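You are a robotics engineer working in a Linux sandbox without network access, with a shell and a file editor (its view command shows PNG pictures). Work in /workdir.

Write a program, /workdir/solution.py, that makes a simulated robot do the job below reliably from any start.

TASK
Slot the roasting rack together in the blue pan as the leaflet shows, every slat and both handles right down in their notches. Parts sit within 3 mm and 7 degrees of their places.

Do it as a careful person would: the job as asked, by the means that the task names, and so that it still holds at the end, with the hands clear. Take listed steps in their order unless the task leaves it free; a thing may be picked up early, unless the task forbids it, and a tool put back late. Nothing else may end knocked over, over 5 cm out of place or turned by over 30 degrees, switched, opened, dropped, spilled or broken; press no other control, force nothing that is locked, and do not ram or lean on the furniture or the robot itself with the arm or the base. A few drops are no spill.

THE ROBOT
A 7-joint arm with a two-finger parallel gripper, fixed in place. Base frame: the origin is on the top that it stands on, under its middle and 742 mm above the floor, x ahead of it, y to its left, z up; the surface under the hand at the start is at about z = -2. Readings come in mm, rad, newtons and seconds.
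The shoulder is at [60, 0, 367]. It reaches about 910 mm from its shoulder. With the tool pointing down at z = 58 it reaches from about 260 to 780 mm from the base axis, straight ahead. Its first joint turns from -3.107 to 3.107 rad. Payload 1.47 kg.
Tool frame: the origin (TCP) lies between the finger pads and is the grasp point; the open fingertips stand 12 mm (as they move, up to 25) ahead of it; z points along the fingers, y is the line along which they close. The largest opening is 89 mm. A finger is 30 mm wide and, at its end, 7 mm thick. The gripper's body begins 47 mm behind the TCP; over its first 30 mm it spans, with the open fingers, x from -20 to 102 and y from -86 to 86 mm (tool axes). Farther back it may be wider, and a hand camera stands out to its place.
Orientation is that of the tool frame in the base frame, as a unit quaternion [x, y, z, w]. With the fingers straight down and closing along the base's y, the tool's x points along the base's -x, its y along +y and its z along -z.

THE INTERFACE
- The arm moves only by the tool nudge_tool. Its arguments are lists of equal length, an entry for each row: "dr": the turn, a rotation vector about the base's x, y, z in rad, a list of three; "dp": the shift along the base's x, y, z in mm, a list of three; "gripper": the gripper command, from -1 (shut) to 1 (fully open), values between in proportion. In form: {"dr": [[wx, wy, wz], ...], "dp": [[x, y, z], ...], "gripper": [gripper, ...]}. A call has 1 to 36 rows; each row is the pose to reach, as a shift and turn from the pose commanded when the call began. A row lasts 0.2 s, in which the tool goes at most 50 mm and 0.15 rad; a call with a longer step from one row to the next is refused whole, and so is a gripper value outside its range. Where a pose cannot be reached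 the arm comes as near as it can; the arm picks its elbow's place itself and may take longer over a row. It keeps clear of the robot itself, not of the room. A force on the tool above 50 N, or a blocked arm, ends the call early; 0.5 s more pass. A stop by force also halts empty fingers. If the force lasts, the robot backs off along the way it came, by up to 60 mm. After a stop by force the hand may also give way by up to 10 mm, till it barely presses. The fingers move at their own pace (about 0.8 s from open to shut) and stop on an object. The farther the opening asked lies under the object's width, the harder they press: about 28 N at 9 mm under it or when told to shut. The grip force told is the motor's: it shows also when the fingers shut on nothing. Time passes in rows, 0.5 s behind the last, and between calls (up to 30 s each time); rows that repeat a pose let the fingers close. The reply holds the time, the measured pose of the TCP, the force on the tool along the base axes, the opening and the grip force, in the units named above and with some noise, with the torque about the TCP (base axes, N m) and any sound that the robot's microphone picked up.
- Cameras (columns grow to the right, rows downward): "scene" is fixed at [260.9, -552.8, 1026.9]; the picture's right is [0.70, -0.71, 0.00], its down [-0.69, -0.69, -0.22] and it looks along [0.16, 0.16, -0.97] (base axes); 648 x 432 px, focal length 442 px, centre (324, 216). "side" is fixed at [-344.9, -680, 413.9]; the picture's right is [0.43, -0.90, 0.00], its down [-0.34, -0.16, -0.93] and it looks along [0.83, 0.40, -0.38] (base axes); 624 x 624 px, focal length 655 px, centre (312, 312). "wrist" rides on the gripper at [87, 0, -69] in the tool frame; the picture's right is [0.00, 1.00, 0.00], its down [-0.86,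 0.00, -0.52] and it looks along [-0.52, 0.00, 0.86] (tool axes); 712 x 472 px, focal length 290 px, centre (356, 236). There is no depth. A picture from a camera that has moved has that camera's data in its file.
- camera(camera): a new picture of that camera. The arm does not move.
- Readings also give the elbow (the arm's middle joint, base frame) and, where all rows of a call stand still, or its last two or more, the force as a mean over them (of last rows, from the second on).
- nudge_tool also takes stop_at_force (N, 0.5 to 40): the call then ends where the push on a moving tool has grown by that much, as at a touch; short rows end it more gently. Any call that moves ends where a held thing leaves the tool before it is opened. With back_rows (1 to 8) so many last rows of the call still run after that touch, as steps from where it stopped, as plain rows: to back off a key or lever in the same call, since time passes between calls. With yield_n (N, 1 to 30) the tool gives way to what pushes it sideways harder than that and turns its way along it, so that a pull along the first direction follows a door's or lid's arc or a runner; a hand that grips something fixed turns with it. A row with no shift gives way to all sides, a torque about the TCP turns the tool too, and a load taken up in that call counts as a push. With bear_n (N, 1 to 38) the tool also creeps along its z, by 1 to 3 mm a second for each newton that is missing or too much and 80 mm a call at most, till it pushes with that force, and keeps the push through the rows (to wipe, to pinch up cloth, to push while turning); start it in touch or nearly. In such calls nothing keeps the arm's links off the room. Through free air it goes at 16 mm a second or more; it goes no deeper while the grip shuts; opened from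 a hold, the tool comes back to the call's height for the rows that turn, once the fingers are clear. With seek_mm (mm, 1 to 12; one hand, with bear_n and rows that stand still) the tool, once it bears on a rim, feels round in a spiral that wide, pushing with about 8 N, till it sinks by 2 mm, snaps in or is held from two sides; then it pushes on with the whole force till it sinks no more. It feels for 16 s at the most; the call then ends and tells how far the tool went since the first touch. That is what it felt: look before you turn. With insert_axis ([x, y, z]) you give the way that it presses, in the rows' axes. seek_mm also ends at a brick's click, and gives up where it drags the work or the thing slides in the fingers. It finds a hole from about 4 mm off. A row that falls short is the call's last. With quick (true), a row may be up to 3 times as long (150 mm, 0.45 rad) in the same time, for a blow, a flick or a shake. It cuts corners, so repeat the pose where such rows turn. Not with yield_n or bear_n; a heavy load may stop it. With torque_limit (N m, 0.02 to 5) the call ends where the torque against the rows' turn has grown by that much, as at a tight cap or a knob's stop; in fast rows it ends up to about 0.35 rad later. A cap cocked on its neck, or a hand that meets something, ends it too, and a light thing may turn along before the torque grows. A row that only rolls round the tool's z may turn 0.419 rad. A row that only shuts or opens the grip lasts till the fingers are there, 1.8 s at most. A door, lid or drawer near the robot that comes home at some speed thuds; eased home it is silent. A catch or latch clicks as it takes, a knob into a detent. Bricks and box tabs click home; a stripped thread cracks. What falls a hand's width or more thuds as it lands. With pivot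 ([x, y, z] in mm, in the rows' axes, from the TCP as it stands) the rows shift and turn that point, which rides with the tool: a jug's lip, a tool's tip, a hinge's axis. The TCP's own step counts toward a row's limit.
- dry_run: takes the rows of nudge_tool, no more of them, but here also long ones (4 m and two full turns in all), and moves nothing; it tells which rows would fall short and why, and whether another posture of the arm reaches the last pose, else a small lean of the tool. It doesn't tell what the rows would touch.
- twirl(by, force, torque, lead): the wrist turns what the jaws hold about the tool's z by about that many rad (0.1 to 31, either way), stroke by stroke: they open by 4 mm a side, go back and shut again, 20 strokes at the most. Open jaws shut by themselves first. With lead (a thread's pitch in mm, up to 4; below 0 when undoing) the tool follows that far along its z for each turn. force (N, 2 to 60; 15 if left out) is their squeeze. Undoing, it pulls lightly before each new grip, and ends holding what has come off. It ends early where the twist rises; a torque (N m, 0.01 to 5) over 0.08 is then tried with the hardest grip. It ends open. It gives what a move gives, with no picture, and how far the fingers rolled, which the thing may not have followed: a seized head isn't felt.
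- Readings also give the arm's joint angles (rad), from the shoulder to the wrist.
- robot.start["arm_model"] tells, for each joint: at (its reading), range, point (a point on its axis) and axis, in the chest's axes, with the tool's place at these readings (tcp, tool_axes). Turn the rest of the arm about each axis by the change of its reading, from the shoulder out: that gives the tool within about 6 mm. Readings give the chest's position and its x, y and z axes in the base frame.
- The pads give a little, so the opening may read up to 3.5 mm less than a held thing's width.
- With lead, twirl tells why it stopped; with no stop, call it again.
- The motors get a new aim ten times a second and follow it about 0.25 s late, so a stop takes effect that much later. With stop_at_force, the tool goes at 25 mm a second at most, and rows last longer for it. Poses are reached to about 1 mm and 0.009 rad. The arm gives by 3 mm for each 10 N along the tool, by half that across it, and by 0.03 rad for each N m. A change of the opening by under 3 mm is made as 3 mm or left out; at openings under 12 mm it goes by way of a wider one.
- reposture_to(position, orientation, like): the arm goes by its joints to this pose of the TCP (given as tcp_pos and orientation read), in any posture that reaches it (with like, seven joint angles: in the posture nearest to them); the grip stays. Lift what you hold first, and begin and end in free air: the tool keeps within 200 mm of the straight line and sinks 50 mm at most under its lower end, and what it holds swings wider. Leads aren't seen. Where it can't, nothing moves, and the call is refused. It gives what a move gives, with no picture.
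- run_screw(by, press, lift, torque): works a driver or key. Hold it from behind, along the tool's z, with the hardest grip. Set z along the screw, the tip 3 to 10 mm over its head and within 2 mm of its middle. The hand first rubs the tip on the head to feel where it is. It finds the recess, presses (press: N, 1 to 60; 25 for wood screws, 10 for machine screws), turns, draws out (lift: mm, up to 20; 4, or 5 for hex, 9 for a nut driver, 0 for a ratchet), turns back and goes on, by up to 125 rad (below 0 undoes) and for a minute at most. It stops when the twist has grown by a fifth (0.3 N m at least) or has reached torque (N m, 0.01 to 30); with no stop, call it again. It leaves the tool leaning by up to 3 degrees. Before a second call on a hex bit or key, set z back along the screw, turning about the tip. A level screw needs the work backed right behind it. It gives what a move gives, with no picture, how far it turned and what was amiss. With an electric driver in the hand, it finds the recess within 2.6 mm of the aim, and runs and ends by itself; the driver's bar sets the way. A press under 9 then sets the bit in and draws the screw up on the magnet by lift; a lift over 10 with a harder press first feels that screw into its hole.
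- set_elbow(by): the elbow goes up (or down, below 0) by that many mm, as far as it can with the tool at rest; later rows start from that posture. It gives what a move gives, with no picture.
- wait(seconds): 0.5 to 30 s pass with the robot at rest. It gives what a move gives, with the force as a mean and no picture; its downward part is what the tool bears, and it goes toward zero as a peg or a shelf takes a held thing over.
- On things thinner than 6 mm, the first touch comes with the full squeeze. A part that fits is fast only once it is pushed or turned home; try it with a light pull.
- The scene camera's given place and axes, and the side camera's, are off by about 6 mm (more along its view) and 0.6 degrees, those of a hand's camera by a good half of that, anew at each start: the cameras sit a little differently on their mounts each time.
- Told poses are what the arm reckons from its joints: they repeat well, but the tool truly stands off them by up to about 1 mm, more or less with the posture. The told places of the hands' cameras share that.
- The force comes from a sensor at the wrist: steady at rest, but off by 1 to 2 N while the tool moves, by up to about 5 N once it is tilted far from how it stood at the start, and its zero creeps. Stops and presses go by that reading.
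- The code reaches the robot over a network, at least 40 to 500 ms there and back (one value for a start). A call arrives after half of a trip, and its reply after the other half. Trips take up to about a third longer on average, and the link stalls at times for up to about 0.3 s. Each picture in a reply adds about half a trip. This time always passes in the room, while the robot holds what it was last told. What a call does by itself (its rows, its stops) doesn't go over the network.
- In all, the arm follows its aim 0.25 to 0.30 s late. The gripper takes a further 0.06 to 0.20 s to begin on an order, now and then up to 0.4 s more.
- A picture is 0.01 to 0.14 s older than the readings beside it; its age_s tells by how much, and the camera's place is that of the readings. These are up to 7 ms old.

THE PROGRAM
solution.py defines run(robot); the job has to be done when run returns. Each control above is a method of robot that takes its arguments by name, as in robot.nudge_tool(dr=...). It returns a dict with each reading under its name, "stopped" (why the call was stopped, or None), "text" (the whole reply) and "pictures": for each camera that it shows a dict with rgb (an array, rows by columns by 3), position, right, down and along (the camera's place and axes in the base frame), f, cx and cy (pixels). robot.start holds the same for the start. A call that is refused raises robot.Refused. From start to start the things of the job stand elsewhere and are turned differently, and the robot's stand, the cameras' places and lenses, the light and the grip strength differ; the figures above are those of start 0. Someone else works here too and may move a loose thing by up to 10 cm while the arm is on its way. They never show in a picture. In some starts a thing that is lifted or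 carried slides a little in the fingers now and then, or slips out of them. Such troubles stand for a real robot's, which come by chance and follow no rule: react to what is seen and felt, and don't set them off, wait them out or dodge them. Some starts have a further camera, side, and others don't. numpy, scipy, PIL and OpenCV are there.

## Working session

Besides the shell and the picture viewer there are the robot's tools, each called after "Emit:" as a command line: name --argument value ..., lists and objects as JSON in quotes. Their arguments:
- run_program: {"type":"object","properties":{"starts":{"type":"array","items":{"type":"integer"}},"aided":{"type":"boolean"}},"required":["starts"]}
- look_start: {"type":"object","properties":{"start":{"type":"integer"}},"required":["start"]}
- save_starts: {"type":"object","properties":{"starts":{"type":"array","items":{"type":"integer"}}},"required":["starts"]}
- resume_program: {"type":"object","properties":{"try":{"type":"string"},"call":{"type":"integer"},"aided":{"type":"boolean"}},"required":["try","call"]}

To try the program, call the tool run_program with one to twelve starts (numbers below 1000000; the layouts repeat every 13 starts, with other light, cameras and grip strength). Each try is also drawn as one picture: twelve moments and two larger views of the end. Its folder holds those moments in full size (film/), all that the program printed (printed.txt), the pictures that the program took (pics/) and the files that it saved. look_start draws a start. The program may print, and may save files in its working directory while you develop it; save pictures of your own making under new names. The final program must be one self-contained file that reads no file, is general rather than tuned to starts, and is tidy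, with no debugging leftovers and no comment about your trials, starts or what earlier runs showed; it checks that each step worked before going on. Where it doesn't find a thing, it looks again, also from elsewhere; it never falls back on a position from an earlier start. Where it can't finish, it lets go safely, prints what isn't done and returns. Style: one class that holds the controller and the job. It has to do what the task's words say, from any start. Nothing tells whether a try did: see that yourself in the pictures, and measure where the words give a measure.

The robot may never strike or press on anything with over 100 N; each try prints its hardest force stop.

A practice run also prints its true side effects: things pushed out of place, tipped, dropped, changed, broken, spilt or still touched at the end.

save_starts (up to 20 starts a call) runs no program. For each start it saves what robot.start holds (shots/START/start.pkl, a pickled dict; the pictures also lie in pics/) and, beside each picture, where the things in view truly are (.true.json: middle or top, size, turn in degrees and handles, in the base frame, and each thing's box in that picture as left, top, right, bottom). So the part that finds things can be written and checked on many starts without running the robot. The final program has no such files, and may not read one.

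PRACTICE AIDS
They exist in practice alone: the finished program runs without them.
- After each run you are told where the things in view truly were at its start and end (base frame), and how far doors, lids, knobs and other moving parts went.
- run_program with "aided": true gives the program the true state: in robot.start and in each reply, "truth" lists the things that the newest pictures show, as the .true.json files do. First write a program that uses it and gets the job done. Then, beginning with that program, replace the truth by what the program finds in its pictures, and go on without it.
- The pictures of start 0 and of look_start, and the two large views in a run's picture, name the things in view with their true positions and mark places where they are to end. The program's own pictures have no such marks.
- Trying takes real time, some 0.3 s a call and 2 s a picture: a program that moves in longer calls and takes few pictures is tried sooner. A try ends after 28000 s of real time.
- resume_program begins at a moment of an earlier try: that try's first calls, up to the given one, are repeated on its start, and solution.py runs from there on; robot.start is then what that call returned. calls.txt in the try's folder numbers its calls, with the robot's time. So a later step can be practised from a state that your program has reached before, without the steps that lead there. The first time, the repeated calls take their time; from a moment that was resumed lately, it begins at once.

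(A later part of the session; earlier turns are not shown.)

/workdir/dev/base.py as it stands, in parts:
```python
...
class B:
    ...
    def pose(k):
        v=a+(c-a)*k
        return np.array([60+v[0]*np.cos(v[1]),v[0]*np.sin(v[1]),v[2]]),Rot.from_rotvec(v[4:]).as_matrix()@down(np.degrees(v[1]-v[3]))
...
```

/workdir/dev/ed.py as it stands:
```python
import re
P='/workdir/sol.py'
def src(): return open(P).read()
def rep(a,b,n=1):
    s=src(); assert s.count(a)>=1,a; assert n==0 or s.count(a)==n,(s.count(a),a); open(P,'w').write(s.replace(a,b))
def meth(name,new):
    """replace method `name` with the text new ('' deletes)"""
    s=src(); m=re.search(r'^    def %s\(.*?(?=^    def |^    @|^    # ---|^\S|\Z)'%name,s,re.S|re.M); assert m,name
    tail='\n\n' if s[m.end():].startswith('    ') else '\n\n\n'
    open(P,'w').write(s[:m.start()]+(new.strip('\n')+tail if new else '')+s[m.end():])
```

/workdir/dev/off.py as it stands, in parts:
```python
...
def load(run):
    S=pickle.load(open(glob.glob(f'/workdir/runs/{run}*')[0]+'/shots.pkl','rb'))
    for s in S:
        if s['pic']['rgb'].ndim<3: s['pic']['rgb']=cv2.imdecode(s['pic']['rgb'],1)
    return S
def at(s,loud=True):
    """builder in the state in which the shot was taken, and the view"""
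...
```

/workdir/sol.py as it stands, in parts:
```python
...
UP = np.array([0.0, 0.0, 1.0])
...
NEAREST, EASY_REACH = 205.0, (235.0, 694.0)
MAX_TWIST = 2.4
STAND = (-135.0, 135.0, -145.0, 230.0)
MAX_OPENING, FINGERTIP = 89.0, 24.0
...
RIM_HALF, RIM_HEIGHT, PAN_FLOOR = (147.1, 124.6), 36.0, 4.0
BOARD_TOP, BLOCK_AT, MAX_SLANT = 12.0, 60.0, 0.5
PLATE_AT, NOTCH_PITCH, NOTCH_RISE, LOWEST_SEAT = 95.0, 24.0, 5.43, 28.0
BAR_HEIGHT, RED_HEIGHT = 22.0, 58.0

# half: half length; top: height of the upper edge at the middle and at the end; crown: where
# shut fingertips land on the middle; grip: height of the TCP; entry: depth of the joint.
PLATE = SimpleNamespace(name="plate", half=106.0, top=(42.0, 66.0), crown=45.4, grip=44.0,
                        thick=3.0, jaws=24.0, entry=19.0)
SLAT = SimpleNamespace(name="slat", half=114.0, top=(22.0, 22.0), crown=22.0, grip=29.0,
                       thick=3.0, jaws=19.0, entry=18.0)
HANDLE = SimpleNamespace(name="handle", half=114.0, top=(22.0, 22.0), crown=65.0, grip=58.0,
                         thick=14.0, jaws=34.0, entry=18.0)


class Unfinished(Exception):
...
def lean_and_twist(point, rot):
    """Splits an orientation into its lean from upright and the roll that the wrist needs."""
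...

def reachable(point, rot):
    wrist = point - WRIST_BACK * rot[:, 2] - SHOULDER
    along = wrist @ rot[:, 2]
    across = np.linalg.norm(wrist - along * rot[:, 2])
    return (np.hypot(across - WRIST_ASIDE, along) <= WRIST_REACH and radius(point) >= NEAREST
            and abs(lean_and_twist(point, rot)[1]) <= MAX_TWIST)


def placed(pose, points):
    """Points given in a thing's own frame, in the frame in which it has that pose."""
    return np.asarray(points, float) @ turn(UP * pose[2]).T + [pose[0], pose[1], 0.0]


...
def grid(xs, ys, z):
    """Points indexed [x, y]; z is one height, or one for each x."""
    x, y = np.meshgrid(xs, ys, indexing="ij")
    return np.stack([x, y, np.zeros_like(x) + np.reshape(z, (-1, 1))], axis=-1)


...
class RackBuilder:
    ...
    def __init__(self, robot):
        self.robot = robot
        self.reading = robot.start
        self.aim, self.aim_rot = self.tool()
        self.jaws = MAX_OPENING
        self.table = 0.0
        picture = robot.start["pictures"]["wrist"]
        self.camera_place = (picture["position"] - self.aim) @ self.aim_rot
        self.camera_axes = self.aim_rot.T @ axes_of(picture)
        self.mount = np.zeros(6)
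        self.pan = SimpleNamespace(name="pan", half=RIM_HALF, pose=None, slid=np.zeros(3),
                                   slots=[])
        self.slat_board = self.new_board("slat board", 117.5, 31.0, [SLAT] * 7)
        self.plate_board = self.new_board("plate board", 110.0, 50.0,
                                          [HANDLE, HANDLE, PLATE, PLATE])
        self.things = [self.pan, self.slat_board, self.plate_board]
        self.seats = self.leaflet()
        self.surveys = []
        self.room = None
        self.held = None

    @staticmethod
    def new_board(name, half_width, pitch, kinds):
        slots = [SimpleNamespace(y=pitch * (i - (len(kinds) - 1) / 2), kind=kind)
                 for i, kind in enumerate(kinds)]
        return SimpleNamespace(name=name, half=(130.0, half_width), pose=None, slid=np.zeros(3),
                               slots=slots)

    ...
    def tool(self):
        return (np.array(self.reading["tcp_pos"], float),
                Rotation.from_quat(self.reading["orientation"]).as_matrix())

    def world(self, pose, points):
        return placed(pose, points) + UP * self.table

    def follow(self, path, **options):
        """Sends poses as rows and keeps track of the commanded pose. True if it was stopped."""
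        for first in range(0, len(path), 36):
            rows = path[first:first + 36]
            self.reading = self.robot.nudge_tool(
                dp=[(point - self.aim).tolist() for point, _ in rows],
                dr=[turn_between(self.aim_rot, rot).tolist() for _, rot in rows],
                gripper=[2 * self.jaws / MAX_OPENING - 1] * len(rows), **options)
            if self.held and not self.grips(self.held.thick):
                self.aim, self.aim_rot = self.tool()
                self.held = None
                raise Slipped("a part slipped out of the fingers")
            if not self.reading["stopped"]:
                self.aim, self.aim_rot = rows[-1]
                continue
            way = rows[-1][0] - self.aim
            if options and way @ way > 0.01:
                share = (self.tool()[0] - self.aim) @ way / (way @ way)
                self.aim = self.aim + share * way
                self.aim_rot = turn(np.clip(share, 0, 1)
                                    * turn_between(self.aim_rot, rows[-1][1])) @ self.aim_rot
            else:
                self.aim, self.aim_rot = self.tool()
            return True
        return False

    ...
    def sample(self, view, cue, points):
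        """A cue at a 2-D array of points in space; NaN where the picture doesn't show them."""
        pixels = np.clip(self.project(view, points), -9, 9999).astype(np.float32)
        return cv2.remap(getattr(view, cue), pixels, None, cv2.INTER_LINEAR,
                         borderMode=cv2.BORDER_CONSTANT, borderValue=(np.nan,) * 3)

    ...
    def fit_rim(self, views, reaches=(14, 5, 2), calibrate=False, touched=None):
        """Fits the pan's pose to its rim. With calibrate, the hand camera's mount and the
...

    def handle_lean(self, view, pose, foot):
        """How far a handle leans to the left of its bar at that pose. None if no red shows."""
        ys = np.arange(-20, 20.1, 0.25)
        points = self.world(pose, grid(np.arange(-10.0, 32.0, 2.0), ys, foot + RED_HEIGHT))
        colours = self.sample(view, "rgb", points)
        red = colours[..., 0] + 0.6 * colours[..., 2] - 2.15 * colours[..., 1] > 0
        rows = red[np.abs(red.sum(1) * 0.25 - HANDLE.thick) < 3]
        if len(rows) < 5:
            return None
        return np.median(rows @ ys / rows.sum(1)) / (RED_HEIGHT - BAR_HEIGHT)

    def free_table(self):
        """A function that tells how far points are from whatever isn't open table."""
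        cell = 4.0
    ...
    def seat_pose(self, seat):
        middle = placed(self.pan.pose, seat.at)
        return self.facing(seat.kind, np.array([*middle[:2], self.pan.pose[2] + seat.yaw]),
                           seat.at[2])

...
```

View /workdir/v/a.png

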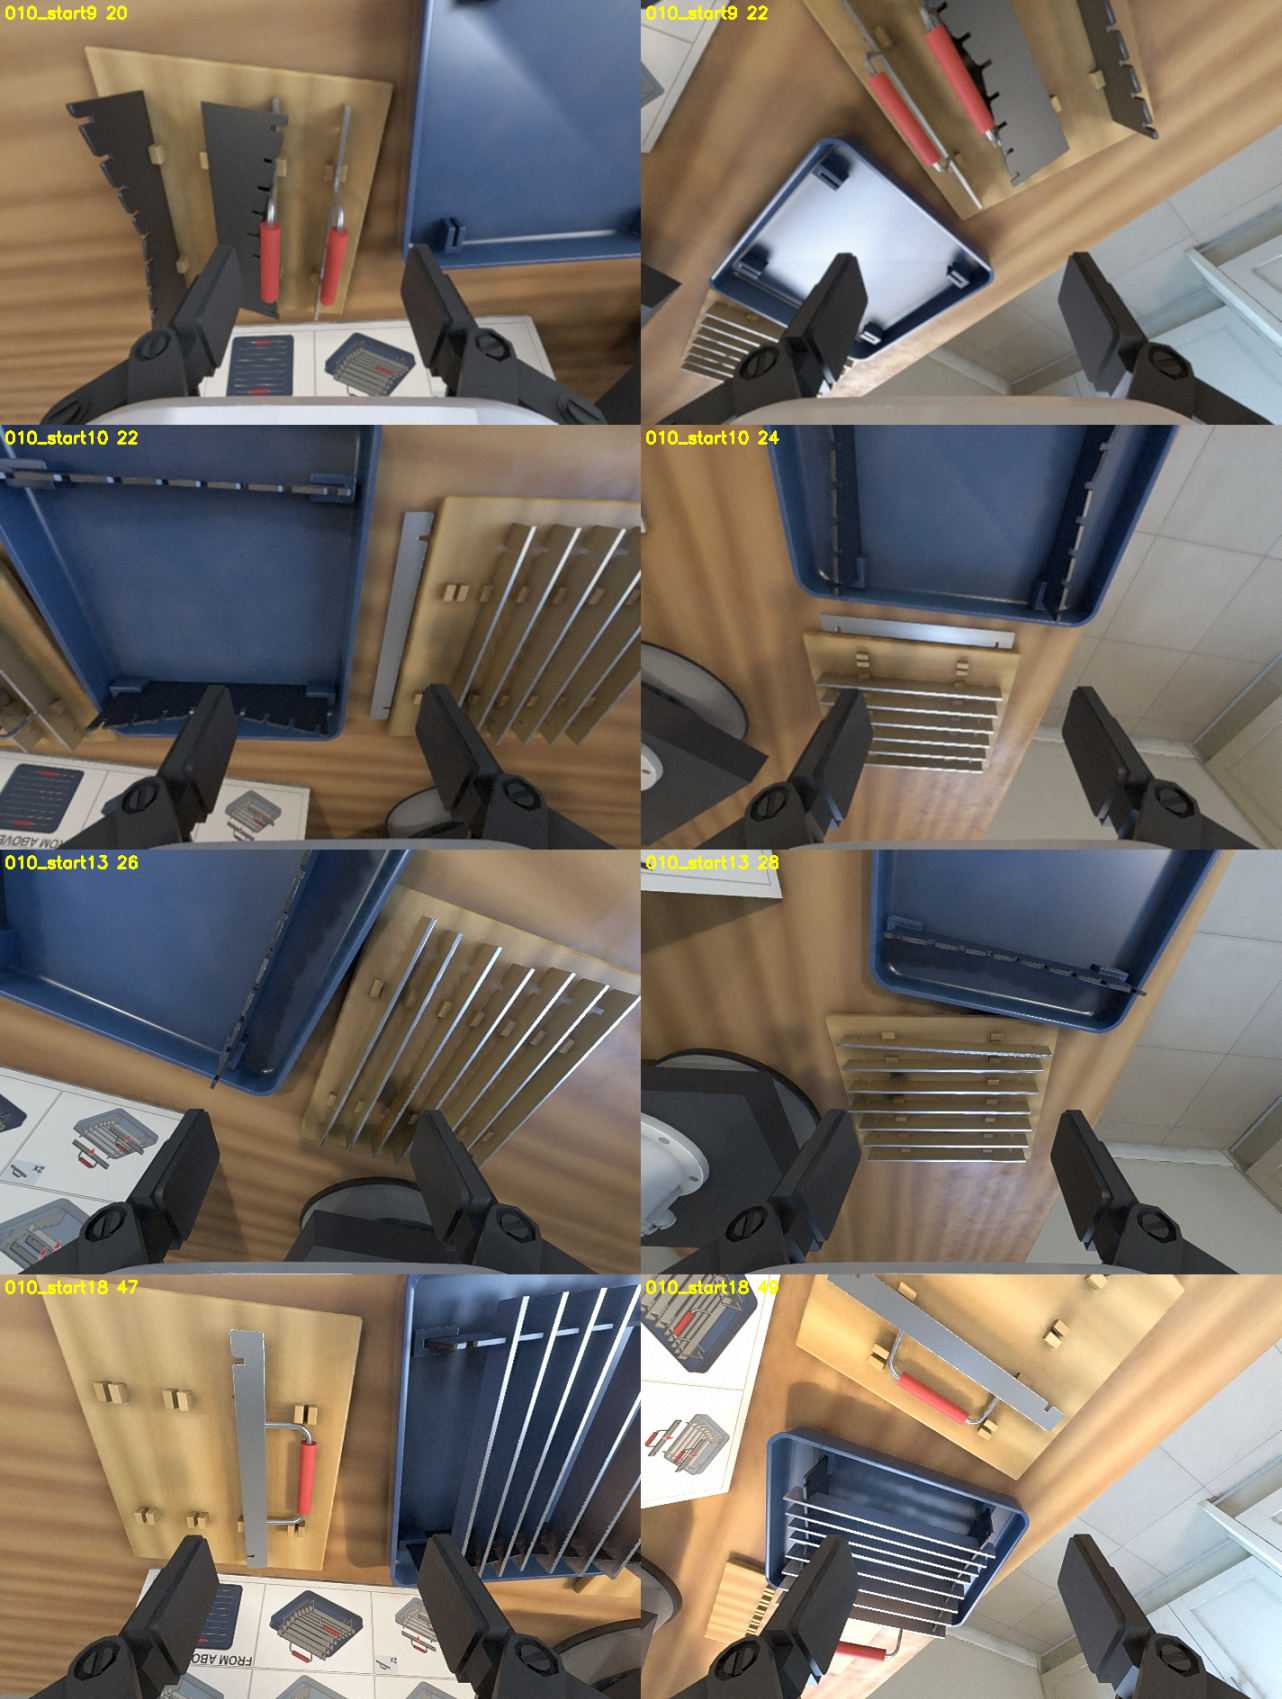

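```bash
cd /workdir && grep -h -A2 " slide " runs/010_start{6,7,11,12}/log.txt | grep -v "^--" | cut -c12-150 | head -75
```

```text
 slide slat board [423.80 -64.48 32.70] [417.01 -160.24 32.70] [[0.00 -0.00 0.00] -0.10] 3.00
 hold 2.70 [-0.30 0.40 0.20]
 slid 2.70 [-0.60 8.00 5.70] [0.13 -0.05 0.01] [0.59 -0.86 -0.90]
 slide pan [442.46 174.75 35.70] [492.74 74.82 35.70] [[0.00 -0.00 0.00] 0.41] 4.00
 hold 2.70 [1.80 0.50 0.10]
 slid 3.20 [-2.90 4.80 0.00] [0.07 0.14 0.33] [-2.74 -0.42 -2.70]
 slide pan [599.62 220.84 35.70] [610.43 221.05 35.70] [[0.00 -0.00 0.00] -1.22] 4.00
 hold 2.70 [0.10 0.30 -0.10]
 slid 3.20 [-6.40 -0.10 1.20] [-0.06 0.06 0.24] [-0.23 0.55 -1.20]
 slide plate board [494.90 574.02 71.67] [399.11 429.29 71.67] [[0.07 -0.01 0.00] 1.04] 14.00
 hold 13.60 [0.00 0.10 0.10]
 slid 13.90 [3.70 6.30 0.60] [0.07 0.16 -0.31] [0.79 0.11 0.53]
 slide plate board [340.08 442.69 29.70] [434.37 582.54 29.70] [[0.00 -0.00 0.00] -0.42] 14.00
 hold 13.90 [-1.00 0.30 0.40]
 slid 13.90 [-0.50 -1.00 -0.20] [-0.03 -0.07 -0.17] [2.03 4.16 -0.20]
 slide pan [484.39 361.77 35.70] [435.70 461.67 35.70] [[0.00 -0.00 0.00] 0.67] 4.00
 hold 2.70 [-0.20 0.10 0.20]
 slid 3.20 [4.20 -8.30 2.90] [-0.14 0.06 0.63] [3.20 -2.67 0.30]
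 slide slat board [368.25 -2.34 29.70] [374.05 95.41 29.70] [[0.00 -0.00 0.00] 1.63] 14.00
 hold 13.90 [-0.50 0.00 -0.10]
 slid 13.90 [-1.40 -0.90 1.70] [0.06 0.01 -0.23] [-0.25 4.09 -0.60]
 slide plate board [266.63 270.43 53.90] [208.48 338.24 53.90] [[0.00 -0.00 0.00] -0.24] 3.00
 hold 3.30 [0.90 -0.50 0.10]
 slid 2.70 [4.50 -4.60 2.80] [-0.04 -0.16 -0.06] [0.12 0.76 -1.30]
 slide pan [379.01 82.42 41.90] [278.89 132.01 41.90] [[0.00 -0.00 0.00] -0.62] 4.00
 hold 2.70 [-0.10 -0.10 0.30]
 slid 2.70 [3.90 -2.90 -0.20] [0.09 -0.21 0.20] [-1.39 1.09 0.70]
 slide slat board [728.55 -165.55 38.90] [682.35 -51.18 38.90] [[0.00 -0.00 0.00] -1.08] 3.00
 hold 2.70 [-0.20 -0.20 0.30]
 slid 2.70 [3.20 -5.80 1.90] [-0.12 -0.08 0.06] [0.95 -1.82 -0.10]
 slide slat board [645.22 39.86 35.90] [698.28 -59.10 35.90] [[0.00 -0.00 0.00] 0.81] 14.00
 hold 14.10 [0.00 0.20 -0.50]
 slid 14.10 [-0.40 -0.90 -0.70] [-0.11 -0.04 -0.07] [1.92 -3.10 -0.40]
 slide pan [498.06 -50.23 41.90] [598.30 -102.47 41.90] [[0.00 -0.00 0.00] -0.99] 4.00
 hold 2.70 [0.40 0.10 -0.60]
 slid 3.30 [-5.00 4.10 1.70] [-0.20 0.26 0.32] [1.00 2.17 0.30]
 slide plate board [274.30 236.53 35.90] [337.20 174.94 35.90] [[0.00 -0.00 0.00] 1.25] 14.00
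 hold 14.10 [-0.10 0.10 -0.20]
 slid 14.10 [-0.50 0.80 -0.50] [-0.02 -0.01 0.07] [3.60 -2.94 -0.20]
 slide slat board [29.88 -338.22 31.80] [-65.08 -340.99 31.80] [[0.00 -0.00 0.00] -0.12] 3.00
 hold 3.20 [1.70 0.10 -0.20]
 slid 2.90 [9.80 -0.40 5.30] [-0.21 -0.21 -0.01] [1.68 -1.41 -1.30]
 slide pan [307.05 -376.61 34.80] [226.79 -396.95 34.80] [[0.00 -0.00 0.00] 0.50] 4.00
 hold 2.90 [0.10 -0.20 0.20]
 slid 2.90 [5.70 1.80 -0.10] [-0.02 -0.06 0.22] [-0.59 0.65 -0.80]
 slide plate board [700.85 -273.19 70.80] [614.85 -248.33 70.80] [[0.00 -0.00 0.00] 1.14] 14.00
 hold 13.70 [-0.60 0.30 0.90]
 slid 13.70 [7.10 -2.20 0.40] [-0.06 -0.08 -0.14] [0.45 -0.07 0.50]
 slide plate board [566.63 -191.25 28.80] [650.79 -213.83 28.80] [[0.00 -0.00 0.00] -0.40] 14.00
 hold 14.00 [0.00 1.00 0.00]
 slid 14.00 [-0.60 0.30 0.20] [0.09 0.14 -0.02] [4.01 -1.07 0.30]
 slide pan [511.69 -368.25 34.80] [593.22 -354.15 34.80] [[0.00 -0.00 0.00] 0.79] 4.00
 hold 2.90 [1.50 0.10 0.10]
 slid 3.20 [-6.00 -2.30 2.80] [0.09 0.15 0.26] [-0.32 -2.75 0.60]
 slide slat board [125.16 -393.59 28.80] [218.55 -391.76 28.80] [[0.00 -0.00 0.00] -1.45] 14.00
 hold 14.00 [0.10 -0.30 0.80]
 slid 14.00 [0.10 -0.80 0.50] [0.12 -0.02 0.08] [4.25 -0.64 0.00]
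 slide slat board [117.20 -293.75 39.70] [33.60 -304.09 39.70] [[0.00 -0.00 0.00] 0.07] 3.00
 hold 2.70 [0.40 -0.40 1.10]
 slid 3.20 [6.00 0.10 3.40] [0.04 -0.13 -0.09] [-0.20 -0.41 -1.50]
 slide pan [413.02 -293.18 42.70] [302.73 -313.43 42.70] [[0.00 -0.00 0.00] 0.51] 4.00
 hold 3.20 [-1.20 -0.80 0.00]
 slid 2.70 [5.80 1.20 -0.10] [-0.05 -0.14 -0.12] [1.17 0.03 0.50]
 slide plate board [732.25 -211.98 78.70] [595.21 -172.54 78.70] [[0.00 -0.00 0.00] 1.13] 14.00
 hold 13.60 [-0.50 -0.30 2.30]
 slid 13.90 [7.90 -2.30 2.30] [0.09 -0.05 -0.22] [1.19 -0.46 0.60]
 slide slat board [96.24 -297.33 39.70] [86.29 -297.42 39.70] [[0.00 -0.00 0.00] 0.01] 3.00
 hold 3.20 [-1.80 0.20 0.30]
 slid 2.70 [6.90 0.20 7.50] [0.26 -0.06 -0.04] [0.81 -1.68 -0.50]
 slide pan [304.55 -314.07 42.70] [294.72 -314.15 42.70] [[0.00 -0.00 0.00] 0.30] 4.00
 hold 2.70 [-1.20 -1.00 -0.10]
 slid 2.70 [5.60 -0.80 0.00] [-0.10 -0.14 -0.11] [0.18 0.45 0.10]
 slide plate board [700.16 -166.08 54.70] [689.57 -162.50 54.70] [[0.00 -0.00 0.00] 1.18] 3.00
 hold 2.70 [0.20 -0.30 0.20]
 slid 2.70 [7.60 -1.30 0.00] [0.10 -0.22 0.05] [1.13 0.70 0.10]
```

```bash
cd /workdir
python3 - <<'E'
import pickle,numpy as np
s=pickle.load(open('/workdir/shots/0/start.pkl','rb'))
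m=s['arm_model']; print(type(m), m.keys() if isinstance(m,dict) else '')
for j in (m['joints'] if 'joints' in m else []): print(j['range'])
E
cat > dev/p.py <<'E'
from ed import *
rep('''# half: half length; top: height of the upper edge at the middle and at the end; crown: where
# shut fingertips land on the middle; grip: height of the TCP; entry: depth of the joint.
PLATE = SimpleNamespace(name="plate", half=106.0, top=(42.0, 66.0), crown=45.4, grip=44.0,
                        thick=3.0, jaws=24.0, entry=19.0)
SLAT = SimpleNamespace(name="slat", half=114.0, top=(22.0, 22.0), crown=22.0, grip=29.0,
                       thick=3.0, jaws=19.0, entry=18.0)
HANDLE = SimpleNamespace(name="handle", half=114.0, top=(22.0, 22.0), crown=65.0, grip=58.0,
                         thick=14.0, jaws=34.0, entry=18.0)
''','''# half: half length; top: height of the upper edge at the middle and at the end; crown: where
# shut fingertips land on the middle; grip: height of the TCP; entry: depth of the joint;
# balance: height of the centre of mass; probes: where it is pressed home (along, height).
PLATE = SimpleNamespace(name="plate", half=106.0, top=(42.0, 66.0), crown=45.4, grip=44.0,
                        thick=3.0, jaws=24.0, entry=19.0, balance=27.5, probes=[(0, 45.4)])
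SLAT = SimpleNamespace(name="slat", half=114.0, top=(22.0, 22.0), crown=22.0, grip=29.0,
                       thick=3.0, jaws=19.0, entry=18.0, balance=11.0, probes=[(0, 22.0)])
HANDLE = SimpleNamespace(name="handle", half=114.0, top=(22.0, 22.0), crown=65.0, grip=58.0,
                         thick=14.0, jaws=34.0, entry=18.0, probes=[(-76, 22.0), (76, 22.0)])
''')
rep("MAX_TWIST = 2.4\n","EASY_TWIST, MAX_TWIST = 2.4, 2.95\n")
rep("def reachable(point, rot):","def reachable(point, rot, twist=EASY_TWIST):")
rep("[1]) <= MAX_TWIST)","[1]) <= twist)")
rep("BOARD_TOP, BLOCK_AT, MAX_SLANT = 12.0, 60.0, 0.5","BOARD_TOP, BLOCK_AT, HOLDER_HALF, MAX_SLANT = 12.0, 60.0, 8.0, 0.5")
rep('''def placed(pose, points):''','''def strain(point, rot):
    """How unwelcome a pose is to the wrist; infinite where the arm cannot take it."""
    twist = abs(lean_and_twist(point, rot)[1])
    return 2 * twist + 40 * max(0, twist - EASY_TWIST) if reachable(point, rot, MAX_TWIST) else np.inf


def fingertip(opening):
    """How far the fingertips stand ahead of the TCP; they swing on an arc."""
    return FINGERTIP - 54.3 + np.sqrt(55.0 ** 2 - (opening / 2 - 9.0) ** 2)


def clearance(point, rot, opening, obstacles):
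    """How far the hand, and the space between its fingers, keeps off the given points."""
    x, y, z = ((obstacles - point) @ rot).T
    back = fingertip(opening) - z
    width = opening / 2 + np.interp(back, (18, 20, 40, 46, 58, 75), (7, 14, 14, 20, 34, 45))
    fingers = np.max([np.abs(x) - 16, np.abs(y) - width, -back], axis=0)
    body = np.max([np.abs(x - 31) - 71, np.abs(y) - 30, z + 47], axis=0)
    return np.minimum(fingers, body).min()


def placed(pose, points):''')
rep('''self.new_board("slat board", 117.5, 31.0, [SLAT] * 7)''','''self.new_board("slat board", 117.5, 31.0, 8.0, [SLAT] * 7)''')
rep('''"plate board", 110.0, 50.0,''','''"plate board", 110.0, 50.0, 12.0,''')
rep("def new_board(name, half_width, pitch, kinds):","def new_board(name, half_width, pitch, block_height, kinds):")
rep("                               slots=slots)","                               slots=slots, block_height=block_height)")
rep('''        self.held = None

    @staticmethod
    def new_board''','''        self.held = None
        self.off_grip = np.zeros(3)
        self.last_seen = None
        self.dice = np.random.default_rng(0)

    @staticmethod
    def new_board''')
rep('''            if self.held and not self.grips(self.held.thick):
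                self.aim, self.aim_rot = self.tool()
                self.held = None
''','''            if self.held and not self.grips(self.held.thick, MAX_OPENING):
                self.aim, self.aim_rot = self.tool()
                self.forget_hold()
''')
meth('grips','''
    def grips(self, thickness, excess=3.0):
        return max(1.2, thickness - 3.5) < self.reading["opening"] < thickness + excess

    def forget_hold(self):
        """Notes where the held part leaves the hand."""
        ahead = self.aim_rot[:, 0]
        middle = self.aim - self.off_grip[0] * ahead
        self.last_seen = np.array([*middle[:2], np.arctan2(ahead[1], ahead[0])])
        self.held, self.off_grip = None, np.zeros(3)
''')
meth('handle_lean','''
    def handle_lean(self, view, pose, foot):
        """How far a handle leans to the left of its bar at that pose. None if no red shows."""
        ys = np.arange(-20, 20.1, 0.25)
        points = self.world(pose, grid(np.arange(-10.0, 32.0, 2.0), ys, foot + RED_HEIGHT))
        redness = np.nan_to_num(self.sample(view, "rgb", points) @ [1.0, -2.15, 0.6], nan=-255)
        red = redness > np.mean(np.percentile(redness, (40, 85), axis=1), axis=0)[:, None]
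        surely = (red & (self.sample(view, "yellow", points) < -0.45)).sum(1) * 0.25 > 7
        rows = red[surely & (np.abs(red.sum(1) * 0.25 - HANDLE.thick) < 3)]
        if len(rows) < 5:
            return None
        return np.median(rows @ ys / rows.sum(1)) / (RED_HEIGHT - BAR_HEIGHT)
''')
E
python3 dev/p.py
cat > dev/t4.py <<'E'
from off import *
for d in sorted(glob.glob('runs/010*')):
    S=load(d[5:]+'/../'+d[5:]) if False else pickle.load(open(d+'/shots.pkl','rb'))
    for s in S:
        if s['tag']=='stands_upright':
            s['pic']['rgb']=cv2.imdecode(s['pic']['rgb'],1)
            b,v=at(s,False); b.off_grip=np.zeros(3); ok=b.fit_rim([v],(6,2))
            seat=[x for x in b.seats if not x.done][0]
            l=b.handle_lean(v,b.seat_pose(seat),seat.at[2])
            want=b.world(b.pan.pose,seat.at+UP*32)
            t=min(s['truth'],key=lambda t:np.linalg.norm(t['centre']-want))
            print(d,ok,None if l is None else round(l*36,1),t['tilt'])
E
python3 dev/t4.py
```

```text
<class 'dict'> dict_keys(['at', 'range', 'point', 'axis', 'slides', 'tcp', 'tool_axes'])
runs/010_start10 True -0.4 0
runs/010_start10 True 0.2 0
runs/010_start11 True -0.3 0
runs/010_start11 True -6.1 7
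runs/010_start12 True -0.5 0
runs/010_start12 True 0.1 0
runs/010_start13 True -0.1 0
runs/010_start13 True -0.2 0
runs/010_start14 True 0.0 0
runs/010_start14 True 0.2 0
runs/010_start15 True 0.0 0
runs/010_start15 True -0.5 0
runs/010_start17 True -0.2 0
runs/010_start17 True -0.1 0
runs/010_start18 True -0.4 0
runs/010_start21 True 0.6 0
runs/010_start21 True 6.2 7
runs/010_start6 True -0.4 0
runs/010_start6 True -0.4 0
runs/010_start7 True 0.4 0
runs/010_start7 True 0.0 0
```

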